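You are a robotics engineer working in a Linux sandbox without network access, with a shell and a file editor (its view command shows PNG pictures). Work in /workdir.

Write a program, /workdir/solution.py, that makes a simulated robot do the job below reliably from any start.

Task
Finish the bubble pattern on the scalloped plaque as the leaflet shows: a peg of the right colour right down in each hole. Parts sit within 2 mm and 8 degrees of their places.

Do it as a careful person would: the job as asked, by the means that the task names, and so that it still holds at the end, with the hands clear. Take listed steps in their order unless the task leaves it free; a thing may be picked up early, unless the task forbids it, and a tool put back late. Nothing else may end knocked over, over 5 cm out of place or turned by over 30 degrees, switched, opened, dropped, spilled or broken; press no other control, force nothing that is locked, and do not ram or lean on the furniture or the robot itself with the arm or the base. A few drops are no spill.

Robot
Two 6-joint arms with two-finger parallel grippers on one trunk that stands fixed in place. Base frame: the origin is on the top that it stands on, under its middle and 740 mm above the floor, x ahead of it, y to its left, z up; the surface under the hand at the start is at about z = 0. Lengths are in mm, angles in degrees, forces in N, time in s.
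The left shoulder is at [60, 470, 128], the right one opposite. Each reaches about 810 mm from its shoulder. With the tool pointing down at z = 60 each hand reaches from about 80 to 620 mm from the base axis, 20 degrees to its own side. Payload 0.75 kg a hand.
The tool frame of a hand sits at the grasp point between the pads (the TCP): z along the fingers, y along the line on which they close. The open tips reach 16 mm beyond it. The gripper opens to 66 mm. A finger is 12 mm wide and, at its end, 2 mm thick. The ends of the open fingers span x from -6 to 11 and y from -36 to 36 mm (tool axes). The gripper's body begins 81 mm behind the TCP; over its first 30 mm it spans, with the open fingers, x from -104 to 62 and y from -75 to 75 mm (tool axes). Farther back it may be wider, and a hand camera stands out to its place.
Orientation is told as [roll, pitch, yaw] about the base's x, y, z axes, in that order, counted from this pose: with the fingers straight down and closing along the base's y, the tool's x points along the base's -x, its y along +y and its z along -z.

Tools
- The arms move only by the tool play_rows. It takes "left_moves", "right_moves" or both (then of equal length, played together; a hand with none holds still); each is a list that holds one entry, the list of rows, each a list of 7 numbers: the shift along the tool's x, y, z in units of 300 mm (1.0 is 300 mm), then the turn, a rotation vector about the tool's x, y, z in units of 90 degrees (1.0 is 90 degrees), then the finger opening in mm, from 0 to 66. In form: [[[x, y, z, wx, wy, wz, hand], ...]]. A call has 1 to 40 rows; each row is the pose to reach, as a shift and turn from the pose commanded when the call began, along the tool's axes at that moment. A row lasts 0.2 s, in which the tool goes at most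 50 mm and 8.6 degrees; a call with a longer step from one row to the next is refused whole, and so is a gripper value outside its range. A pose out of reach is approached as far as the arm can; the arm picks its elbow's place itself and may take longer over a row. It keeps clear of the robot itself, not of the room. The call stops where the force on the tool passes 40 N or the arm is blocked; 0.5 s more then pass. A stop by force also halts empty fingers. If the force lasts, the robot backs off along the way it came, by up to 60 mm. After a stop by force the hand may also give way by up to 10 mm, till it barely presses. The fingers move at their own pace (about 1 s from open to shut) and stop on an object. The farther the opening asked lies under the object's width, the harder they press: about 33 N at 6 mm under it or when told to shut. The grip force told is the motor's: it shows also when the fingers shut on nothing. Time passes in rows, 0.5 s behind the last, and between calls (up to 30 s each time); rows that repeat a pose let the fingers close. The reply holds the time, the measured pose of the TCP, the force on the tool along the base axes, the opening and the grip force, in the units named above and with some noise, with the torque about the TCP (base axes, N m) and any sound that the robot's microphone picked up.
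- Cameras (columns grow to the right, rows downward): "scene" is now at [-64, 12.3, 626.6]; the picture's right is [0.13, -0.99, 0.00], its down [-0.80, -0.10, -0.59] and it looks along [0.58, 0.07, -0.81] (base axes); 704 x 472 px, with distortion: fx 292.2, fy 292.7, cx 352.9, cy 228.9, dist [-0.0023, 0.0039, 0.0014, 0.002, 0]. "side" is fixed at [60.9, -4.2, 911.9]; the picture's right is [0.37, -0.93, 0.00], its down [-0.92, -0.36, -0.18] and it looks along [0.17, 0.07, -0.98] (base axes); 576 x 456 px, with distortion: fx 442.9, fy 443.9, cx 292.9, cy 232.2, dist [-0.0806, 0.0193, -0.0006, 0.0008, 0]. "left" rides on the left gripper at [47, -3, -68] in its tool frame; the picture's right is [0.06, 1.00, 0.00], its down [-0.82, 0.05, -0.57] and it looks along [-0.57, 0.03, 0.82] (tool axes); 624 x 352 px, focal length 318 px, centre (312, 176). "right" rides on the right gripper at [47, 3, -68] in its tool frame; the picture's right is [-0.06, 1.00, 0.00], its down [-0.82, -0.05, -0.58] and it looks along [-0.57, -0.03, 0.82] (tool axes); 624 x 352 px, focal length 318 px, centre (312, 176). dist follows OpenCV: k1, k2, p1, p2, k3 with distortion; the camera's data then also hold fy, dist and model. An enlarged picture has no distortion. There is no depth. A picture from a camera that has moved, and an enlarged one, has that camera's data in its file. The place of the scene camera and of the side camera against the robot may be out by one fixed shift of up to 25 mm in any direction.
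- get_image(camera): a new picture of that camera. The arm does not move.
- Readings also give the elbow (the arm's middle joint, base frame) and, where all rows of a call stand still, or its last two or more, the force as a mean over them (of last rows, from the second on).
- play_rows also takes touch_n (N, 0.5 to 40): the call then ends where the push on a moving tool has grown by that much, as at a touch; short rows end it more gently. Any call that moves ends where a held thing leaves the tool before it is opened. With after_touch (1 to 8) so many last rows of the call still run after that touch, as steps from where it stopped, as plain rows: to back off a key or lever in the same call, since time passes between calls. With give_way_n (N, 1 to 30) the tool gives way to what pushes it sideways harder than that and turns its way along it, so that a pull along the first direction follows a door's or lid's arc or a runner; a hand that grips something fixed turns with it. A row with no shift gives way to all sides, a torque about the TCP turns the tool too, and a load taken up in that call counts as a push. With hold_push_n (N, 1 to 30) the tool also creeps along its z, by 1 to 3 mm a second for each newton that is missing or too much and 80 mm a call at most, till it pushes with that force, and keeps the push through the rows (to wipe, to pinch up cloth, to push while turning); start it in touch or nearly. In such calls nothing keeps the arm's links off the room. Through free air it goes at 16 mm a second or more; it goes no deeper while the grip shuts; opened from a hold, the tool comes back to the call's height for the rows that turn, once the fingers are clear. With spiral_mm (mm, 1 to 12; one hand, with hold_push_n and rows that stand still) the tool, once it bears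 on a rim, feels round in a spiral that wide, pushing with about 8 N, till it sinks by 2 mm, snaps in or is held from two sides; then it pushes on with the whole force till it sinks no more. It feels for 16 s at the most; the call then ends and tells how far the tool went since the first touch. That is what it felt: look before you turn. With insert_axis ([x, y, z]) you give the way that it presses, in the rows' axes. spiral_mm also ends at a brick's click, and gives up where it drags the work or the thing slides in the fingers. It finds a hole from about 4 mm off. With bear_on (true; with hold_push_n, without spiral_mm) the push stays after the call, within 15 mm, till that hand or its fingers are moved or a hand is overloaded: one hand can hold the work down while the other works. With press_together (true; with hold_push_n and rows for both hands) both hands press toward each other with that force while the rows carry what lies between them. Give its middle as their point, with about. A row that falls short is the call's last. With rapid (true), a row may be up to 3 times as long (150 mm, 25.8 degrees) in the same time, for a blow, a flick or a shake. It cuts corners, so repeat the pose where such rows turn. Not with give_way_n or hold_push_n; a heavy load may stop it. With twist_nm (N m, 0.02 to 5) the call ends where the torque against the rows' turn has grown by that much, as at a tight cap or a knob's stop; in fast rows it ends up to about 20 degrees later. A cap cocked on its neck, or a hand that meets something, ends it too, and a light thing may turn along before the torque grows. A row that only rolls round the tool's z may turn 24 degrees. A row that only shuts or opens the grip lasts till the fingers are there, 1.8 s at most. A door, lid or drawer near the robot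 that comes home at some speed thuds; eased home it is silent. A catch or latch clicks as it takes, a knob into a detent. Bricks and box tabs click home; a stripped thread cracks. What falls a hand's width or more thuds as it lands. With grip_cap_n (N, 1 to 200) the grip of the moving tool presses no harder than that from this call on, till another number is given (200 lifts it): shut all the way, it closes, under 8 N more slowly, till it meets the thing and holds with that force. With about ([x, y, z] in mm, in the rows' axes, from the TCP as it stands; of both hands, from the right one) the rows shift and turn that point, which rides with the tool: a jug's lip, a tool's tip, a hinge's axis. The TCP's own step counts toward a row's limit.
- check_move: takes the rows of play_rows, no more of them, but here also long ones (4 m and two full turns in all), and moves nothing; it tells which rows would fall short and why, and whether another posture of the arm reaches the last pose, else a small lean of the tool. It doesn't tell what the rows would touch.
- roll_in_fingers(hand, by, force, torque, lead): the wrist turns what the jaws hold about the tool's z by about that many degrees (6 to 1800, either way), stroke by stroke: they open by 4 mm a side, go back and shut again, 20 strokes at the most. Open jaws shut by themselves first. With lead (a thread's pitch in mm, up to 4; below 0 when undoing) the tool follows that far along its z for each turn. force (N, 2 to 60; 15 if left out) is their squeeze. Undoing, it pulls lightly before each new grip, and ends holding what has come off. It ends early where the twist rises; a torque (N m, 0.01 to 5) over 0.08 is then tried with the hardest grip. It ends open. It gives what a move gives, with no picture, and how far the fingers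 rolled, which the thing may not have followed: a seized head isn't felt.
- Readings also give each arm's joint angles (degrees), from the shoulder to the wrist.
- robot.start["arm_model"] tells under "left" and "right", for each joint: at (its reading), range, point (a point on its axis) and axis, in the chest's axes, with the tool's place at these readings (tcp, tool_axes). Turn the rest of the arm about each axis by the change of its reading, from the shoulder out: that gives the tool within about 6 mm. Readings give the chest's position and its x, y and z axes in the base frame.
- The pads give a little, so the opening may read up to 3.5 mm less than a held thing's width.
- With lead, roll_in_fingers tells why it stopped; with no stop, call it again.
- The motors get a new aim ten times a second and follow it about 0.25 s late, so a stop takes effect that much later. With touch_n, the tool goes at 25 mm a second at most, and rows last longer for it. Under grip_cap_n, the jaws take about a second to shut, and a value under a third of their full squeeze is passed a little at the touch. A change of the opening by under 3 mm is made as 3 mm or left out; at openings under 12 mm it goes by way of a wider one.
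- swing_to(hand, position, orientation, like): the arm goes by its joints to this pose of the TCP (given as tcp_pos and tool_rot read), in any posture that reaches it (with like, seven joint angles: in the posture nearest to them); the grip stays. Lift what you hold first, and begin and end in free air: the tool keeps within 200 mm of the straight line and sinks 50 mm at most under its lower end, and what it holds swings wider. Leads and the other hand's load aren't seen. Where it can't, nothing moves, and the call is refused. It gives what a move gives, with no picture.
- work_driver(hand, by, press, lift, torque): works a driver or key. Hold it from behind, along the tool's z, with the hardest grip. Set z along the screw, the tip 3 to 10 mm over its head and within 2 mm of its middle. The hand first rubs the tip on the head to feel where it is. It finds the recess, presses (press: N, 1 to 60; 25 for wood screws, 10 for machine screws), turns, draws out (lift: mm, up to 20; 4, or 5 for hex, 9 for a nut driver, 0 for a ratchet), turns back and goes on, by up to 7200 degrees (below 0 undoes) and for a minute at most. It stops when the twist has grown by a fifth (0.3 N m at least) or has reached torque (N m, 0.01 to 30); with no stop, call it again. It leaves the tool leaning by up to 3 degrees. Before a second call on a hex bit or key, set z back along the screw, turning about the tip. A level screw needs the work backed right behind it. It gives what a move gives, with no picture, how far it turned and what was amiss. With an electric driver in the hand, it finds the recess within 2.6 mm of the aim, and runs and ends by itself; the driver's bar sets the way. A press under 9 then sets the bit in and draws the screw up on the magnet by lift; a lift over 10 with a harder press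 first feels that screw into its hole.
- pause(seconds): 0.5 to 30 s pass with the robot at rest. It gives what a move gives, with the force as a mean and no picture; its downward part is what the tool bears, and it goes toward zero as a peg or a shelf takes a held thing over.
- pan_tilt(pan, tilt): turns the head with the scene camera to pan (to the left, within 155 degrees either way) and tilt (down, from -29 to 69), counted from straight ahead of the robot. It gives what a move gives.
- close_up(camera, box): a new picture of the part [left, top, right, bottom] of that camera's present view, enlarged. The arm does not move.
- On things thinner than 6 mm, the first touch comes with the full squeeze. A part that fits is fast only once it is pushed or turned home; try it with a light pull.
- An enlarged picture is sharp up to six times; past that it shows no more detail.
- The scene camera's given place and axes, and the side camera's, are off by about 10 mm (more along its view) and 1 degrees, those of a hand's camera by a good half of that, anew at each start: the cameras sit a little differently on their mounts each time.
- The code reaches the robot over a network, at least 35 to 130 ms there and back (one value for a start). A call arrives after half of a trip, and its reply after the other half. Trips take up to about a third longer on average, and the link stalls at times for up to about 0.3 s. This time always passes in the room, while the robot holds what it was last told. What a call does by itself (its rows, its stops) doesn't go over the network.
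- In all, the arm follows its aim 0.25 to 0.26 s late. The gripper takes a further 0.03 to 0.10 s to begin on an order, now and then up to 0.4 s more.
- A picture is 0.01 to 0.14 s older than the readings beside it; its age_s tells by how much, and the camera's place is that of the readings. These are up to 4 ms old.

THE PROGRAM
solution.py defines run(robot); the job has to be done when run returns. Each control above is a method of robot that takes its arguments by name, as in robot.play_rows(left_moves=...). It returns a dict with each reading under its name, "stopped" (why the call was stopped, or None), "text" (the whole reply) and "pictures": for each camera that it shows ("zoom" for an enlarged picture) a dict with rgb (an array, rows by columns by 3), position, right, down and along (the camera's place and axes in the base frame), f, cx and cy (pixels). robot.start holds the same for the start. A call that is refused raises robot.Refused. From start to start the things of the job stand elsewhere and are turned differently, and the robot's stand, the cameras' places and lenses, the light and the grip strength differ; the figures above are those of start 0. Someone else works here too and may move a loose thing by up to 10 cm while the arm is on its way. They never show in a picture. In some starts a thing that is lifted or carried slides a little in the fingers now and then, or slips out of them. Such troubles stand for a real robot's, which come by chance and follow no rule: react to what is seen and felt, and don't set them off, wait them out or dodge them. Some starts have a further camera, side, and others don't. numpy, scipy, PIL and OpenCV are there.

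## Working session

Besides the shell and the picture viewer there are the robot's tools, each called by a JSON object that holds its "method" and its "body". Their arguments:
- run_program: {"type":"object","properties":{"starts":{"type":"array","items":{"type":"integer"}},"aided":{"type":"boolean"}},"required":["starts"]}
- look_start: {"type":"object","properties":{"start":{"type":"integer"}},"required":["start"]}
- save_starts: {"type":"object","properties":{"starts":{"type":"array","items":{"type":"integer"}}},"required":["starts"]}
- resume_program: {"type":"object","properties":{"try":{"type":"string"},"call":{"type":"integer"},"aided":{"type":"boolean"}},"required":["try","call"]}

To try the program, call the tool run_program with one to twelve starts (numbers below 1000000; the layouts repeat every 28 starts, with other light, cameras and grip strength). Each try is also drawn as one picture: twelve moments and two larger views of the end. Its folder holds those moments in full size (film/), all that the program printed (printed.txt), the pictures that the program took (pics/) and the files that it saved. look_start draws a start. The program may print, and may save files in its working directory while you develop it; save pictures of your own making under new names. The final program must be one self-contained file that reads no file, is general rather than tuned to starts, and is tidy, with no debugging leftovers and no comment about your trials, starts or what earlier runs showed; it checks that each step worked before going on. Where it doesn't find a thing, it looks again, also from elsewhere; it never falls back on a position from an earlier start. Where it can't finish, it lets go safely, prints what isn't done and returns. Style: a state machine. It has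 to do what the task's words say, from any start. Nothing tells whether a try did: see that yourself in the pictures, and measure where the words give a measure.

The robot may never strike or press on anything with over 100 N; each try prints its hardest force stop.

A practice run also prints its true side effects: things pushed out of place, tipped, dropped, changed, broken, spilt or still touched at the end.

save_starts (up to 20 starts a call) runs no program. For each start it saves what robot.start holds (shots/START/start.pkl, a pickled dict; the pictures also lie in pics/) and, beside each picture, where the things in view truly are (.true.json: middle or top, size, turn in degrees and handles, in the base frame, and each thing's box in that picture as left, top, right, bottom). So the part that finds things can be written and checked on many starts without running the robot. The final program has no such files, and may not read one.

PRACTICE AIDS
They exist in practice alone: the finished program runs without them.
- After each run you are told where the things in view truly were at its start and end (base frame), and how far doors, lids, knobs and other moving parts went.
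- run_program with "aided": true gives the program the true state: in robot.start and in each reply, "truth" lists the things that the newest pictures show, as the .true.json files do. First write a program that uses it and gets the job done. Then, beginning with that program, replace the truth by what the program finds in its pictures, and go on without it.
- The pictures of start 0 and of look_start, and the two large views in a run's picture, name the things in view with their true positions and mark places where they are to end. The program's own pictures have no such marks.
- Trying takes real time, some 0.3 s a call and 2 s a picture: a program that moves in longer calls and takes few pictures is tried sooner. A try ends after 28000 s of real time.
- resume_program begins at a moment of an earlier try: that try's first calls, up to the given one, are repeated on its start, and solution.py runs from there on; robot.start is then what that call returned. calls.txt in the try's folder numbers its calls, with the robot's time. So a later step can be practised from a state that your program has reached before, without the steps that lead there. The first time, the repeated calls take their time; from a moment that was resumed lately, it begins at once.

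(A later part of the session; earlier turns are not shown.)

```bash
cd /workdir; cat src/e_room.py src/f_plan.py
```

```text
# ---------------------------------------------------------------- the room

HOLDER_TOP = 18.0
LEAFLET_WIDTH, LEAFLET_HEIGHT, LEAFLET_LEAN = 420.0, 265.0, 28.0
MAST = np.array([[0.0, 0.0, 0.0], [-160.0, 0.0, 700.0]])
WALL_Y = -550.0


def paper_tint(view, plaque):
    face = plaque @ np.concatenate([CIRCLE * radius for radius in (15, 35, 55, 86)])
    colours = pick(view.rgb.astype(np.float32), view.project(face))
    return np.median(tints(colours[colours[:, 1] >= np.median(colours[:, 1])]), 0)


def find_holders(view, plaque):
    """The wooden holders, as (frame on the table, half sizes)."""
    warm, cool = np.moveaxis(tints(cv2.GaussianBlur(view.rgb, (0, 0), 1.0)) - paper_tint(view, plaque), -1, 0)
    wood = cv2.morphologyEx(((cool < -0.3) & (warm < 0.3 - cool)).astype(np.uint8), cv2.MORPH_OPEN, np.ones((3, 3)))
    holders = []
    for contour in cv2.findContours(wood, cv2.RETR_EXTERNAL, cv2.CHAIN_APPROX_SIMPLE)[0]:
        hull = cv2.convexHull(contour)[:, 0]
        if cv2.contourArea(hull) < 300:
            continue
        area, outline = cv2.intersectConvexConvex(*[view.on_level(hull, z)[:, :2].astype(np.float32) for z in (0, HOLDER_TOP)])
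        if 6000 < area < 22000:
            (x, y), size, angle = cv2.minAreaRect(outline)
            if np.hypot(x - plaque.pos[0], y - plaque.pos[1]) > PLAQUE_RADIUS and max(size) < 195 and abs(y) < 410 and 0 < x < 600:
                holders.append((Pose(rot_z(angle), (x, y, 0)), np.array(size) / 2 + 1))
    return holders


def find_leaflet(view, plaque):
    """The frame at the middle of the leaflet's foot, its x pointing to the back; None where it is not seen."""
    xs, ys = np.arange(250.0, 640.0, 2), np.arange(-450.0, 450.0, 2)
    cells = np.stack(np.broadcast_arrays(xs[:, None], ys, 0.0), -1)
    tint = tints(pick(cv2.GaussianBlur(view.rgb.astype(np.float32), (0, 0), 0.8), view.project(cells))) - paper_tint(view, plaque)
    table = np.median(tint[:50], (0, 1))
    paper = np.linalg.norm(tint, axis=2) < 0.5 * np.linalg.norm(table)
    paper &= np.linalg.norm((cells - plaque.pos)[..., :2] - [5, 0], axis=2) > PLAQUE_RADIUS + 12
    paper = ndimage.binary_opening(paper, np.ones((2, 4)))
    edge = np.column_stack([xs[paper.argmax(0)], ys, np.zeros_like(ys)])[paper.any(0)]
    best, most = None, 0.25 * LEAFLET_WIDTH
    for angle in range(-25, 26):
        local = edge @ rot_z(angle)
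        near = np.abs(local[:, :1] - local[:, 0]) < 3
        if len(local) and near.sum(1).max() > most:
            foot = local[near[near.sum(1).argmax()]]
            middle = np.array([np.median(foot[:, 0]), np.percentile(foot[:, 1], [1, 99]).mean(), 0])
            best, most = Pose(rot_z(angle), rot_z(angle) @ middle), len(foot)
    return best


@functools.cache
def hand_shape(opening):
    """Points on a hand in its tool frame, and the room that each of them needs."""
    sections = [(15.7, -2, 8), (10, -4.5, 9.5), (5, -7, 11), (0, -9, 12), (-10, -13, 14), (-20, -17.5, 16), (-35, -24, 23), (-50, -30, 30)]
    fingers = [(x, way * (opening / 2 + thick), z, 0) for z, near, far in sections for x in np.linspace(near, far, 3)
               for thick in (0, 2 + 0.45 * (15.7 - z)) for way in (-1, 1)]
    rail = [(x, y, z, 8) for x in (-25, 25) for y in np.linspace(-78, 78, 7) for z in (-72, -110)]
    ends = [(x, y, z, 8) for x, z in ((45, -62), (60, -80), (60, -110), (-60, -80), (-90, -83), (-104, -105), (-112, -122))
            for y in (-28, 0, 28)]
    wrist = [(0, 0, z, 55) for z in (-150, -200, -245)]
    shape = np.array(fingers + rail + ends + wrist, float)
    return shape[:, :3], shape[:, 3]


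def outside(*excesses):
    """Distance from a box, given by how far the points lie beyond each pair of its faces."""
    excesses = np.array(excesses)
    return np.linalg.norm(np.maximum(excesses, 0), axis=0) + np.minimum(excesses.max(0), 0)


class Room:
    """What is known of the things on the table, and how near a hand would come to them."""

    def __init__(self):
        self.plaque = self.leaflet = None
        self.holders, self.loose, self.filled = [], [], set()

    def seated(self, hole):
        """The peg as it belongs in a hole."""
        colour, place = HOLES[hole]
        return Peg.at(colour, self.plaque @ place + UP * MIDDLE)

    def empty(self, colour):
        return [hole for hole, (wanted, _) in enumerate(HOLES) if wanted == colour and hole not in self.filled]

    def on_holder(self, point):
        return any((np.abs(frame.inverse() @ point)[:2] < half).all() for frame, half in self.holders)

    def on_plaque(self, point):
        return np.linalg.norm((point - self.plaque.pos)[:2]) < PLAQUE_RADIUS

    def footing(self, peg):
        """How far a peg's height is from any at which it could rest where it is, in mm."""
        levels = [0.0]
        if self.on_holder(peg.middle):
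            levels += [HOLDER_TOP, HOLDER_TOP - STEM_LENGTH]
        if self.on_plaque(peg.middle):
            levels += [BOARD, BOARD - STEM_LENGTH]
        return min(abs(peg.lowest - level) for level in levels)

    def identify(self, colour, patches):
        """The peg that the patches show, or None, and whether more views could hardly change that."""
        guess = Peg.at(colour, triangulate(patches, [patch.centre for patch in patches]))
        if not 0 < guess.middle[2] < 45:
            return None, False
        score, upright = match(guess, patches, 0.01)
        if score > 8 * len(patches) and self.on_holder(upright.middle) and abs(upright.middle[2] - HOLDER_TOP - MIDDLE) < 3:
            return upright, True
        found = [(score + 2 * len(patches), upright)] + [item for item in orientations(guess, patches) if item[1].axis[2] < 0.95]
        found = sorted(((score - 2 * max(self.footing(peg) - 1.5, 0), peg) for score, peg in found), key=lambda item: -item[0])
        score, peg = found[0]
        rival = max((other for other, rival in found if angle_between(rival.axis, peg.axis) > 25), default=-np.inf)
        if score < 2 * len(patches):
            return None, False
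        return peg, score - rival > 5 and (peg is upright or len(patches) > 2)

    def behind_leaflet(self, points):
        """Whether the points on the table lie under the leaflet or are hidden by it."""
        if self.leaflet is None:
            return np.zeros(len(points), bool)
        x, y, _ = (self.leaflet.inverse() @ points).T
        return (x > -10) & (np.abs(y) < LEAFLET_WIDTH / 2 + 5 + 0.35 * x)

    def gaps(self, arm, pose, opening, skip=None, other=None):
        """The hand's least distance from each obstacle but the peg `skip`; `other` is a pose of the other hand."""
        points, pads = hand_shape(round(opening))
        points = pose @ points
        x, y, z = points.T
        rim = np.linalg.norm((points - self.plaque.pos)[:, :2], axis=1)
        along = np.clip((points - MAST[0]) @ unit(MAST[1] - MAST[0]), 0, None)
        gaps = [z, y - WALL_Y, outside(rim - PLAQUE_RADIUS, z - BOARD), outside(np.abs(rim - 97) - 6, z - BOARD - 3),
                np.linalg.norm(points - MAST[0] - along[:, None] * unit(MAST[1] - MAST[0]), axis=1) - 32,
                outside(np.hypot(x, y) - 56, z - 25), outside(np.linalg.norm((points - arm.kin.shoulder)[:, :2], axis=1) - 75, z - 170)]
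        gaps += [outside(*(np.abs(frame.inverse() @ points)[:, :2] - half).T, z - HOLDER_TOP) for frame, half in self.holders]
        if self.leaflet is not None:
            local = self.leaflet.inverse() @ points
            gaps.append(outside(-local @ rot_y(LEAFLET_LEAN)[:, 0], np.abs(local[:, 1]) - LEAFLET_WIDTH / 2, z - LEAFLET_HEIGHT) - 6)
        pegs = [peg for peg in self.loose if peg is not skip] + [self.seated(hole) for hole in self.filled]
        gaps += [np.linalg.norm(points - peg.middle, axis=1) - peg.radius - 1.5 for peg in pegs]
        theirs, their_pads = hand_shape(round(arm.partner.width))
        gaps.append((cdist(points, (other or arm.partner.tool) @ theirs) - their_pads).min(1))
        return (np.array(gaps) - pads).min(1)


class Head:
    """The scene camera on the robot's head."""

    def __init__(self, robot):
        self.robot = robot
        self.size = robot.start["pictures"]["scene"]["rgb"].shape[1::-1]
        self.error = Pose(np.eye(3), np.zeros(3))
        self.turned = self.whole = None

    def turn(self, pan, tilt):
        if self.turned != (pan, tilt):
            self.robot.pan_tilt(pan=pan, tilt=tilt)
            self.turned = (pan, tilt)
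            self.survey()

    def survey(self):
        self.whole = self.look()

    def look(self, box=None):
        view = View(self.robot.close_up(camera="scene", box=box or [0, 0, *self.size])["pictures"]["zoom"])
        view.pose = view.told @ self.error
        return view

    def look_over(self, low, high):
        """An enlarged picture of a rectangle of the table."""
        corners = [(x, y, 15.0) for x in (low[0], high[0]) for y in (low[1], high[1])]
        pixels = self.whole.project(corners, self.whole.told @ self.error)
        return self.look(box_round((pixels.min(0) + pixels.max(0)) / 2, np.ptp(pixels, axis=0) / 2, self.size))


# ---------------------------------------------------------------- planning

TRAVEL_HEIGHT = 62.0
GRIP_ROOM, RELEASE_ROOM = 12.0, 8.0
NOTHING = (np.inf, None)


def by_head(lean):
    """The tool's pose in the frame of a peg that it holds by the collar of the head."""
    rot = tool_axes(0, lean)
    height = 4.0 + 3.0 * abs(np.sin(np.radians(lean)))
    return Pose(rot, UP * (height - MIDDLE) - rot @ [3.0, 0.0, 14.0])


def by_stem(lean):
    """The tool's pose in the frame of a peg that it holds by the stem."""
    rot = tool_axes(0, 180 + lean)
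    height = -2.5 - 3.5 * np.cos(np.radians(lean)) - 5.0 * abs(np.sin(np.radians(lean)))
    return Pose(rot, UP * (height - MIDDLE) - rot @ [3.0, 0.0, 12.2])


def parked(arm, low=False):
    """A pose at the side, out of the other hand's way and out of the scene camera's view."""
    return Pose(tool_axes(0), (340.0, 440.0 * arm.outward, 95.0 if low else 240.0))


def cheapest(plans):
    return min(plans, key=lambda plan: plan[0], default=NOTHING)


def strain(q, pose):
    """How awkward a posture is: a leaning tool, a twisted or straight wrist and a stretched elbow all count."""
    return (0.03 * angle_between(pose.rot[:, 2], -UP) + 0.012 * abs(q[3]) + 0.003 * abs(q[5])
            + 0.05 * max(0, 40 - q[2]) + 0.05 * max(0, 32 - q[4]))


class Planner:
    """Chooses tool poses and ways that the arms can reach and that keep clear of everything in the room."""

    def __init__(self, room):
        self.room = room

    def round_peg(self, arm, peg, hold, opening, in_air=False, other=None):
        """The best turn of a hold about the peg's axis, as (cost, tool pose)."""
        plans = []
        for spin in range(0, 360, 15):
            pose = peg.pose.nudged([0, 0, spin, 0, 0, 0]) @ hold
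            back = -pose.rot[:, 2] if in_air else UP
            q = arm.solve(pose)
            if q is None or any(arm.solve(way) is None for way in (pose.shifted(15 * back), arm.funnel(pose, peg.middle, 32, back))):
                continue
            plans.append((strain(q, pose), pose))
        best = NOTHING
        for cost, pose in sorted(plans, key=lambda plan: plan[0]):
            if cost >= best[0]:
                break
            gaps = self.room.gaps(arm, pose, opening, peg, other)
            if gaps.min() > -1.5:
                best = cheapest([best, (cost + (np.maximum(5 - gaps, 0) ** 2).sum() / 8, pose)])
        return best

    def placing(self, arm, colour, hold):
        """The best empty hole for a held peg, as (cost, (hole, tool pose with the stem just above the hole))."""
        plans = []
        for hole in self.room.empty(colour):
            peg = self.room.seated(hole)
            peg = Peg.at(colour, peg.middle + 2 * UP)
            cost, pose = self.round_peg(arm, peg, hold, 2 * peg.radius + RELEASE_ROOM)
            if pose is not None:
                own, others = (np.linalg.norm(peg.middle - each.kin.shoulder) for each in (arm, arm.partner))
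                plans.append((cost + (own - others) / 300, (hole, pose.shifted(UP * (STEM_LENGTH - 2)))))
        return cheapest(plans)

    def head_grasp(self, arm, peg, leans=(0, -12, 12, -22, 22, -31, 31, -40, 40), **options):
        """The best grasp from which the peg can go straight into a hole, as (cost, tool pose)."""
        best = NOTHING
        for lean in leans:
            cost, pose = self.round_peg(arm, peg, by_head(lean), 2 * peg.radius + GRIP_ROOM, **options)
            if cost + 0.03 * abs(lean) - 1 < best[0]:
                best = cheapest([best, (cost + self.placing(arm, peg.colour, by_head(lean))[0], pose)])
        return best

    def stem_grasp(self, arm, peg):
        """The best grasp of a lying peg by its stem, as (cost, tool pose); a slanting one is easier to hand over."""
        plans = [(lean, self.round_peg(arm, peg, by_stem(lean), 2 * STEM_RADIUS + GRIP_ROOM)) for lean in range(-70, 71, 10)]
        return cheapest([(cost - 0.015 * abs(lean), pose) for lean, (cost, pose) in plans])

    def meeting(self, giver, colour, hold):
        """How to offer a peg that is held by its stem to the other hand, as (cost, giver's tool pose)."""
        plans = []
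        for place, turn, rise in itertools.product([(240, 0, 120), (300, 0, 170)], (-30, 0, 30, 60), (0, 20, 40)):
            peg = Peg.at(colour, np.array(place, float), rot_z(-giver.outward * (90 - turn)) @ rot_y(-rise)[:, 0])
            cost, pose = self.round_peg(giver, peg, hold, 2 * STEM_RADIUS, in_air=True)
            if pose is not None:
                taking = cheapest([self.round_peg(giver.partner, peg, by_head(lean), 2 * peg.radius + GRIP_ROOM, True, pose)
                                   for lean in (-22, 0, 22)])
                plans.append((cost + taking[0], pose))
        return cheapest(plans)

    def free(self, arm, poses, room=8.0):
        """The first of the poses that the arm can take with room to spare, or None."""
        for pose in poses:
            if arm.solve(pose) is not None and self.room.gaps(arm, pose, arm.opening).min() > room:
                return pose
        return None

    def viewpoint(self, arm, point, spin, distance, lean=0.0):
        """A pose that looks at a point with the wrist turned by `spin`, leaning as near to `lean` as it can."""
        rots = [tool_axes(arm.radial(point), lean + extra) @ rot_z(spin) for extra in (0, -10, 10, -20, 20, -30, 30, -40, 40, -50)]
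        return self.free(arm, (arm.facing(point, rot, distance + extra) for extra in (0, 35, 70) for rot in rots))

    def travel(self, arm, goal):
        """Goes up, across above everything on the table, and down to the goal."""
        start, end = arm.joints, arm.joints_for(goal)
        detours = sorted(itertools.product(range(0, 91, 15), range(-45, 181, 15)), key=lambda way: np.hypot(1.5 * way[0], way[1]))
        heights = [max((arm.pose_at(q) @ TIPS)[2], TRAVEL_HEIGHT) for q in (start, end)]
        postures = []
        for part in np.linspace(0, 1, int(arm.stride(start, end) / 35) + 2):
            pose = arm.pose_at(start + (end - start) * part)
            pose = pose.shifted(UP * (np.interp(part, (0, 1), heights) - (pose @ TIPS)[2]))
            inward = -rot_z(arm.radial(pose.pos))[:, 0]
            pose = self.free(arm, (pose.shifted(UP * up + inward * back) for up, back in detours), 4.0)
            if pose is None:
                raise Trouble(f"the {arm.side} arm has no free way to {goal.pos.round()}")
            postures.append(arm.solve(pose))
        if not arm.aim_known:
            arm.follow(postures[:1], pace=12, free=False)
            arm.swing(postures[0])
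        arm.follow([*postures, end])

    def park(self, arm, low=False):
        if np.linalg.norm(arm.tool.pos - parked(arm, low).pos) > 25:
            self.travel(arm, parked(arm, low))
```

```bash
cd /workdir; cat src/g_job.py
```

```text
# ---------------------------------------------------------------- the job

State = enum.Enum("State", "START FIND_PLAQUE CALIBRATE SURVEY SEARCH CHOOSE MEASURE PICK HAND_OVER INSPECT "
                           "AIM INSERT RELEASE SET_DOWN RECOVER FINISH")
HEAD_TURNS = [(0, 62), (25, 55), (-25, 55), (0, 42)]
TABLE_TILES = [((x - 145, y - 145), (x + 145, y + 145)) for x in (75, 365) for y in (-290, 0, 290)]
CALIBRATION_VIEWS = [(0, 0, 230), (-55, 0, 200), (-45, -18, 190), (0, -22, 190), (0, 18, 220), (50, 12, 200), (55, -10, 180), (0, 0, 160)]
PECKS = [(0, 0), (0, 0), (1.9, 0), (-1.9, 0), (0.9, 1.7), (-0.9, -1.7), (-0.9, 1.7), (0.9, -1.7), (3.6, 0), (-3.6, 0)]
HAND_DOUBT = np.array([1.0, 1.0, 1.0, 4.0, 4.0, 3.0])
MOST_SETBACKS = 24


class Job:
    """The state machine: each state is the method of that name, and returns the next state."""

    def __init__(self, robot):
        self.robot = robot
        self.arms = [Arm(robot, side) for side in ("left", "right")]
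        self.arms[0].partner, self.arms[1].partner = self.arms[::-1]
        self.head, self.room = Head(robot), Room()
        self.plan = Planner(self.room)
        self.peg = self.grasp = self.held = self.hole = self.entry = self.mouth = None
        self.calibrated = self.up_to_date = self.by_stem = False
        self.inspections = self.searches = self.setbacks = self.surveys = 0
        self.misses, self.given_up = [], set()

    def run(self):
        state = State.START
        while state is not None:
            try:
                state = getattr(self, state.name.lower())()
            except (Trouble, self.robot.Refused) as trouble:
                print(f"{state.name}: {trouble}")
                self.setbacks += 1
                state = State.RECOVER if self.setbacks < MOST_SETBACKS else State.FINISH

    # ---- getting ready

    def start(self):
        for arm in self.arms:
            arm.swing(arm.joints_for(parked(arm)))
            if arm.width < 60:
                arm.grip(66)
        return State.FIND_PLAQUE

    def find_plaque(self):
        self.room.plaque = self.sight_plaque()[0]
        self.note_furniture()
        return State.CALIBRATE

    def sight_plaque(self):
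        """Looks for the plaque with the head: its frame, and the sighting with the camera's pose in that frame."""
        for turn in HEAD_TURNS:
            self.head.turn(*turn)
            guesses = [] if self.room.plaque is None else [(self.room.plaque.pos[:2], 150)]
            for middle, half in guesses + [((265, 0), 215), ((265, 190), 190), ((265, -190), 190)]:
                seen = Sighting(self.head.look_over(np.subtract(middle, half), np.add(middle, half)), 35)
                camera = (self.room.plaque and seen.confirm(self.room.plaque, 20)) or seen.search()
                if camera is not None:
                    return flat_fit(MARKS[seen.marks], seen.points[seen.spots]), seen, camera
        raise Trouble("the plaque is nowhere to be seen")

    def note_furniture(self):
        self.room.holders = find_holders(self.head.whole, self.room.plaque)
        self.room.leaflet = find_leaflet(self.head.whole, self.room.plaque) or self.room.leaflet

    def calibrate(self):
        """Each hand views the plaque from several sides, which ties both arms and all cameras to one frame."""
        before, shots = self.room.plaque, []
        for arm in self.arms:
            for spin, lean, distance in CALIBRATION_VIEWS:
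                pose = self.plan.viewpoint(arm, before.pos, spin, distance, lean)
                if pose is not None:
                    self.plan.travel(arm, pose)
                    seen = Sighting(arm.look())
                    if seen.search() is not None:
                        shots.append((arm, seen))
            self.plan.park(arm)
        self.room.plaque, seen, camera = self.sight_plaque()
        if np.linalg.norm(self.room.plaque @ MARKS - before @ MARKS, axis=1).max() > 2.5:
            raise Trouble("the plaque was moved")
        if any(sum(arm is viewer for viewer, _ in shots) < 4 for arm in self.arms):
            raise Trouble("too few views show the plaque")
        plaque, miss = fit_arms(shots, before)
        if miss > 1.0:
            raise Trouble("the views of the plaque disagree")
        self.room.plaque, self.calibrated = plaque, True
        self.head.error = seen.view.told.inverse() @ plaque @ camera
        return State.SURVEY

    # ---- finding pegs

    def survey(self):
        """Looks over the whole table with the head: the plaque, what is in its holes, and every loose peg."""
        room = self.room
        for arm in self.arms:
            self.plan.park(arm, low=arm is self.arm and self.held is not None)
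        room.plaque, seen, _ = self.sight_plaque()
        room.filled = {hole for hole in range(len(HOLES)) if is_there(room.seated(hole), seen.view)}
        self.head.survey()
        self.note_furniture()
        room.loose = []
        for low, high in TABLE_TILES:
            self.note_heads(self.head.look_over(np.subtract(low, 14), np.add(high, 14)), low, high, 0.6)
        self.up_to_date = True
        return State.CHOOSE if self.held is None else State.AIM

    def note_heads(self, view, low, high, least):
        """Adds the pegs that a view shows in a rectangle of the table to the loose ones."""
        room, places = self.room, level_grid(low, high, 20.0)
        for _, colour, place in find_heads(view, HEADS, places[~room.behind_leaflet(places)], least):
            level = HOLDER_TOP + 7 if room.on_holder(place) else BOARD + 7 if room.on_plaque(place) else 15.0
            place = view.on_level(view.project(place), level) - 2 * UP
            known = [peg.middle for peg in room.loose] + [room.seated(hole).middle for hole in room.filled]
            if all(np.linalg.norm((place - other)[:2]) > 12 for other in known):
                room.loose.append(Peg.at(colour, place))

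    def search(self):
        """Looks for a missing peg from elsewhere: with the head turned, and then with the hands."""
        self.searches += 1
        if self.searches == 1:
            for turn, side in ((HEAD_TURNS[1], 1), (HEAD_TURNS[2], -1)):
                self.head.turn(*turn)
                for x, y in itertools.product((0, 280, 560), (130 * side, 410 * side)):
                    low, high = (x - 140, y - 140), (x + 140, y + 140)
                    self.note_heads(self.head.look_over(np.subtract(low, 14), np.add(high, 14)), low, high, 0.52)
            return State.CHOOSE
        for arm in self.arms:
            arm.grip(66)
            for x, y in ((110, 260), (110, 70), (290, 70), (290, 260), (450, 300)):
                point = np.array([x, y * arm.outward, 15.0])
                pose = self.plan.viewpoint(arm, point, 0, 290, -15)
                if pose is not None:
                    self.plan.travel(arm, pose)
                    self.note_heads(arm.look(), point[:2] - 125, point[:2] + 125, 0.5)
            self.plan.park(arm)
        return State.CHOOSE

    def missed(self, peg):
        """How often a peg at this place could not be taken."""
        return sum(np.linalg.norm((peg.middle - place)[:2]) < 9 for place in self.misses)

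    def choose(self):
        """Takes the colours in the leaflet's order, and picks a peg and the hand for it."""
        colour = next((colour for colour in PATTERN if self.room.empty(colour) and colour not in self.given_up), None)
        pegs = [peg for peg in self.room.loose if peg.colour == colour and self.missed(peg) < 4]
        if not pegs and not self.up_to_date:
            return State.SURVEY
        if colour is None:
            return State.FINISH
        if self.searches < 2 and all(self.missed(peg) > 1 for peg in pegs):
            return State.SEARCH
        if not pegs:
            self.given_up.add(colour)
            return State.CHOOSE
        self.peg = min(pegs, key=lambda peg: (self.missed(peg), not self.room.on_plaque(peg.middle), peg.middle[1] * self.arm.outward < 0))
        near, far = sorted(self.arms, key=lambda arm: np.linalg.norm(self.peg.middle - arm.kin.shoulder))
        self.arm = far if self.missed(self.peg) % 2 and np.linalg.norm(self.peg.middle - far.kin.shoulder) < 600 else near
        self.plan.park(self.arm.partner)
        return State.MEASURE

    def measure(self):
        """Views the chosen peg from two sides, or three if it does not stand upright, and plans the grasp."""
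        arm, room, guess = self.arm, self.room, self.peg
        self.misses.append(guess.middle)
        self.up_to_date, arm.opening = False, 66.0
        patches, peg = [], None
        for spin, lean in ((-55, 0), (55, 0), (0, 18), (140, -10), (-140, -10)):
            pose = self.plan.viewpoint(arm, guess.middle, spin, 160, lean)
            if pose is None:
                continue
            self.plan.travel(arm, pose)
            patches += self.spot(guess, arm.look_at(guess.middle, 42))
            if not patches and spin > 0:
                break
            if len(patches) >= 2:
                peg, sure = room.identify(guess.colour, patches)
                if sure or len(patches) == 4:
                    break
        if peg is None:
            raise Trouble(f"no {guess.colour} peg is at {guess.middle[:2].round()}")
        room.loose.remove(guess)
        for hole in room.empty(peg.colour):
            if peg.axis[2] > 0.99 and np.linalg.norm(peg.middle - room.seated(hole).middle) < 2.2:
                room.filled.add(hole)
                return State.CHOOSE
        room.loose.append(peg)
        cost, pose = self.plan.head_grasp(arm, peg)
        self.by_stem = cost > 5 and peg.axis[2] < 0.35
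        if self.by_stem:
            cost, pose = self.plan.stem_grasp(arm, peg)
        if not np.isfinite(cost):
            raise Trouble(f"the {arm.side} hand cannot take the {peg.colour} peg at {peg.middle[:2].round()}")
        self.peg, self.grasp = peg, pose
        return State.PICK

    def spot(self, guess, view):
        """A list with the patch of the view round the peg that is near the guess, or an empty one."""
        places = level_grid(guess.middle[:2] - 27, guess.middle[:2] + 27, guess.middle[2] + 2, 1.0)
        heads = [(score - np.linalg.norm(place - guess.middle) / 80, place)
                 for score, colour, place in find_heads(view, HEADS, places, 0.36) if colour == guess.colour]
        return [Patch(view, max(heads, key=lambda head: head[0])[1])] if heads else []

    # ---- taking pegs

    def in_hand(self):
        return Peg(self.peg.colour, self.arm.tool @ self.held)

    def holding(self, arm):
        """Whether the fingers stand as they do on the part of the peg that they are meant to hold."""
        width = 2 * (STEM_RADIUS if self.by_stem else self.peg.radius)
        return width - 4.0 < arm.width < width + 2.0 and arm.opening < width

    def close_on(self, arm, peg, pose, back):
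        """Takes a last look at a peg from just before the grasp, closes on it, and returns its pose in the hand."""
        width = 2 * (STEM_RADIUS if self.by_stem else peg.radius)
        arm.opening = width + GRIP_ROOM
        if back is UP:
            self.plan.travel(arm, arm.funnel(pose, peg.middle, 26, back))
        else:
            self.plan.travel(arm, arm.funnel(pose, peg.middle, 26, back).shifted(40 * back))
            arm.move(arm.funnel(pose, peg.middle, 26, back))
        seen, clear = locate(peg, arm.look_at(peg.middle), back)
        if clear < 0.3:
            raise Trouble(f"the {peg.colour} peg is no longer there")
        pose = pose.shifted(seen.middle - peg.middle)
        arm.move(arm.funnel(pose, seen.middle, 12, back))
        for _ in range(3):
            arm.move(pose, pace=8)
            miss = np.abs(pose.inverse() @ arm.tool.pos)
            if (miss < (2.0, 1.0, 1.6)).all():
                break
        if miss.max() > 2.5:
            raise Trouble(f"the {arm.side} hand does not get down round the {peg.colour} peg")
        held = arm.tool.inverse() @ seen.pose
        arm.grip(0, rows=6)
        if not self.holding(arm):
            raise Trouble(f"the {arm.side} hand has not got hold of the {peg.colour} peg")
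        return held.shifted([0, -held.pos[1], 0])

    def pick(self):
        arm = self.arm
        self.held, self.inspections = self.close_on(arm, self.peg, self.grasp, UP), 0
        self.room.loose.remove(self.peg)
        self.misses.pop()
        arm.move(arm.tool.shifted(13 * UP), pace=6, free=False)
        return State.HAND_OVER if self.by_stem else State.AIM

    def hand_over(self):
        """One hand offers the peg by its stem, and the other takes it by the head."""
        giver, taker, colour = self.arm, self.arm.partner, self.peg.colour
        cost, offer = self.plan.meeting(giver, colour, self.held.inverse())
        if not np.isfinite(cost):
            return State.SET_DOWN
        self.plan.park(taker)
        self.plan.travel(giver, offer)
        peg, taker.opening = self.in_hand(), 66.0
        cost, pose = self.plan.head_grasp(taker, peg, in_air=True)
        if not np.isfinite(cost):
            return State.SET_DOWN
        views = [self.plan.free(taker, [taker.facing(peg.middle, pose.rot @ rot_z(spin), 170)]) for spin in (-50, 50, 0, -90, 90)]
        patches = []
        for view in [view for view in views if view is not None][:2]:
            self.plan.travel(taker, view)
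            patches += self.spot(peg, taker.look_at(peg.middle, 42))
        if len(patches) < 2 or not self.holding(giver):
            raise Trouble(f"the {taker.side} hand does not see the peg that is offered")
        middle = triangulate(patches, [patch.centre for patch in patches])
        seen = match(Peg.at(colour, middle, peg.axis), patches, 4.0)[1]
        self.by_stem = False
        try:
            held = self.close_on(taker, seen, pose.shifted(seen.middle - peg.middle), -pose.rot[:, 2])
        except Trouble:
            self.by_stem = True
            raise
        giver.grip(24, rows=4)
        giver.move(giver.tool.shifted(-40 * giver.tool.rot[:, 2]), pace=10, free=False)
        self.arm, self.held = taker, held
        return State.INSPECT

    def inspect(self):
        """The free hand looks at the held peg from two sides, since the holding hand cannot see the stem."""
        arm, helper = self.arm, self.arm.partner
        self.inspections += 1
        self.plan.park(helper)
        shown = Peg.at(self.peg.colour, np.array([245.0, 80.0 * arm.outward, 95.0]))
        pose = self.plan.round_peg(arm, shown, self.held.inverse(), arm.width)[1]
        if pose is None:
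            return State.SET_DOWN
        self.plan.travel(arm, pose)
        peg, helper.opening, patches = self.in_hand(), 66.0, []
        for turns in ((-35, -20, -50), (35, 20, 50)):
            view = self.plan.free(helper, (helper.facing(peg.middle, tool_axes(helper.radial(peg.middle) + turn, lean), distance)
                                           for distance in (200, 230, 260, 290, 330) for turn in turns for lean in (42, 32, 52)))
            if view is not None:
                self.plan.travel(helper, view)
                patches.append(Patch(helper.look_at(peg.middle), peg.middle))
        self.plan.park(helper)
        if len(patches) == 2:
            score, seen = max(orientations(peg, patches, 50.0), key=lambda found: found[0])
            if score > 0:
                self.held = arm.tool.inverse() @ seen.pose
        return State.AIM

    # ---- setting pegs

    def aim(self):
        """Hovers over the hole and measures, in the hand's own pictures, where the hole and the peg are."""
        arm, room = self.arm, self.room
        cost, placing = self.plan.placing(arm, self.peg.colour, self.held.inverse())
        if not np.isfinite(cost):
            return State.SET_DOWN
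        self.hole, self.entry = placing
        expected = room.plaque @ HOLES[self.hole][1]
        self.up_to_date = False
        for height in (22, 60):
            self.plan.travel(arm, arm.funnel(self.entry, expected, 22).shifted(UP * (height - 22)))
            if not self.holding(arm):
                raise Trouble(f"the {self.peg.colour} peg has slipped")
            seen = Sighting(arm.look())
            camera = seen.confirm(room.plaque, 4, HAND_DOUBT)
            if camera is not None:
                break
        else:
            raise Trouble("the plaque is not where it was")
        self.mouth = seen.view.pose @ (camera.inverse() @ HOLES[self.hole][1])
        if self.find_held(self.in_hand()) > 2.0 and self.inspections == 0:
            return State.INSPECT
        return State.INSERT

    def find_held(self, peg, level=None):
        """Corrects the peg's place in the hand by a picture; returns how far from `peg` it was found."""
        seen, clear = locate(peg, self.arm.look_at(peg.middle, 22), level)
        if clear < 0.25:
            return np.inf
        self.held = self.arm.tool.inverse() @ seen.pose
        return np.linalg.norm(seen.middle - peg.middle)

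    def over_hole(self, offset, height):
        """The tool pose that has the end of the stem this far beside and above the mouth of the hole."""
        foot = self.held @ (-UP * (MIDDLE + STEM_LENGTH))
        return Pose(self.entry.rot, self.mouth + offset + UP * height - self.entry.rot @ foot)

    def stem_height(self):
        return (self.in_hand().point(-STEM_LENGTH) - self.mouth)[2]

    def lower(self, offset):
        """Lowers the stem beside the hole's middle by `offset` for as long as it follows; returns its height."""
        arm = self.arm
        for height in (9.0, 2.5):
            arm.move(arm.funnel(self.over_hole(offset, 0), self.mouth, height))
        for depths in ((0.0, 3.0), (5.5,), (8.0,), (STEM_LENGTH + 0.3,)):
            arm.move(*[self.over_hole(offset, -depth) for depth in depths], free=False)
            if self.stem_height() > 2.3 - depths[-1]:
                break
        if not self.holding(arm):
            raise Trouble(f"the {self.peg.colour} peg has slipped")
        return self.stem_height()

    def insert(self):
        """Lowers the stem into the hole; where it lands on the rim, lifts it and tries beside that spot."""
        arm = self.arm
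        for index, peck in enumerate(PECKS if self.inspections else PECKS[:4]):
            height = self.lower(-self.entry.rot[:, :2] @ peck * [1, 1, 0])
            entered = height < 3 - STEM_LENGTH
            if entered and self.find_held(Peg.at(self.peg.colour, self.mouth + UP * (MIDDLE + 1.5))) < 3.0:
                return State.RELEASE
            if index == 0 and height > -0.7:
                self.find_held(Peg(self.peg.colour, self.in_hand().pose.shifted(-height * UP)), UP)
            arm.move(arm.tool.shifted(UP * (5 - min(height, 0))), pace=6, free=False)
            if entered:
                break
        return State.INSPECT if self.inspections < 2 else State.SET_DOWN

    def release(self):
        """Lets go, draws back, and checks that the peg is right down in its hole."""
        arm, peg = self.arm, Peg.at(self.peg.colour, self.mouth + MIDDLE * UP)
        self.let_go()
        arm.move(arm.tool.shifted(12 * UP), arm.funnel(self.entry, self.mouth, 22), pace=10, free=False)
        if not is_there(peg, arm.look_at(peg.middle)):
            raise Trouble(f"the {peg.colour} peg is not right down in its hole")
        self.room.filled.add(self.hole)
        self.searches = 0
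        return State.CHOOSE

    def let_go(self):
        self.held = None
        self.arm.grip(self.arm.width + RELEASE_ROOM + 1.5, rows=4)

    def set_down(self):
        """Lays the held peg on a free part of the table, to be taken afresh."""
        arm = self.arm
        spots = [arm.kin.shoulder * [1, 1, 0] + rot_z(-arm.outward * angle)[:, 0] * reach
                 for angle in range(20, 100, 8) for reach in (300, 345, 390)]
        poses = []
        for spot in spots:
            rot = tool_axes(arm.radial(spot))
            peg = Peg(self.peg.colour, Pose(rot, spot) @ self.held)
            poses.append(Pose(rot, spot + UP * max(1.0 - peg.lowest, TIPS[2] + 3)))
        poses = [pose for pose in poses if arm.solve(pose) is not None]
        pose = max(poses, key=lambda pose: np.minimum(self.room.gaps(arm, pose, 40), 45).sum())
        self.plan.travel(arm, pose.shifted(12 * UP))
        arm.move(pose, free=False)
        self.let_go()
        raise Trouble(f"the {self.peg.colour} peg was put down")

    # ---- setbacks and the end

    def recover(self):
        """Opens the hands that hold nothing, draws them back, and starts again from a fresh look at the table."""
        if not self.calibrated:
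            return State.START
        if self.held is not None and not self.holding(self.arm):
            self.held = None
        for arm in (self.arm.partner, self.arm):
            if (self.held is None or arm is not self.arm) and arm.opening < arm.width + 3:
                arm.grip(min(arm.width + GRIP_ROOM, 66), rows=4)
        if self.held is not None and self.by_stem:
            taker = self.arm.partner
            if np.linalg.norm(taker.tool.pos - self.arm.tool.pos) < 80:
                taker.move(taker.tool.shifted(-45 * taker.tool.rot[:, 2]), pace=10, free=False)
            self.plan.park(taker)
            return State.SET_DOWN
        return State.SURVEY

    def finish(self):
        """Leaves both hands empty and clear of the table, and tells what is not done."""
        steps = [self.set_down] if self.held is not None and self.holding(self.arm) else []
        for step in steps + [functools.partial(self.plan.park, arm) for arm in self.arms if self.room.plaque is not None]:
            try:
                step()
            except (Trouble, self.robot.Refused) as trouble:
                print(f"FINISH: {trouble}")
        for colour in PATTERN:
            if self.room.empty(colour):
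                print(f"Not done: {len(self.room.empty(colour))} {colour} hole(s) without a peg.")
        if len(self.room.filled) == len(HOLES):
            print("Done: every hole has its peg.")


def run(robot):
    Job(robot).run()
```

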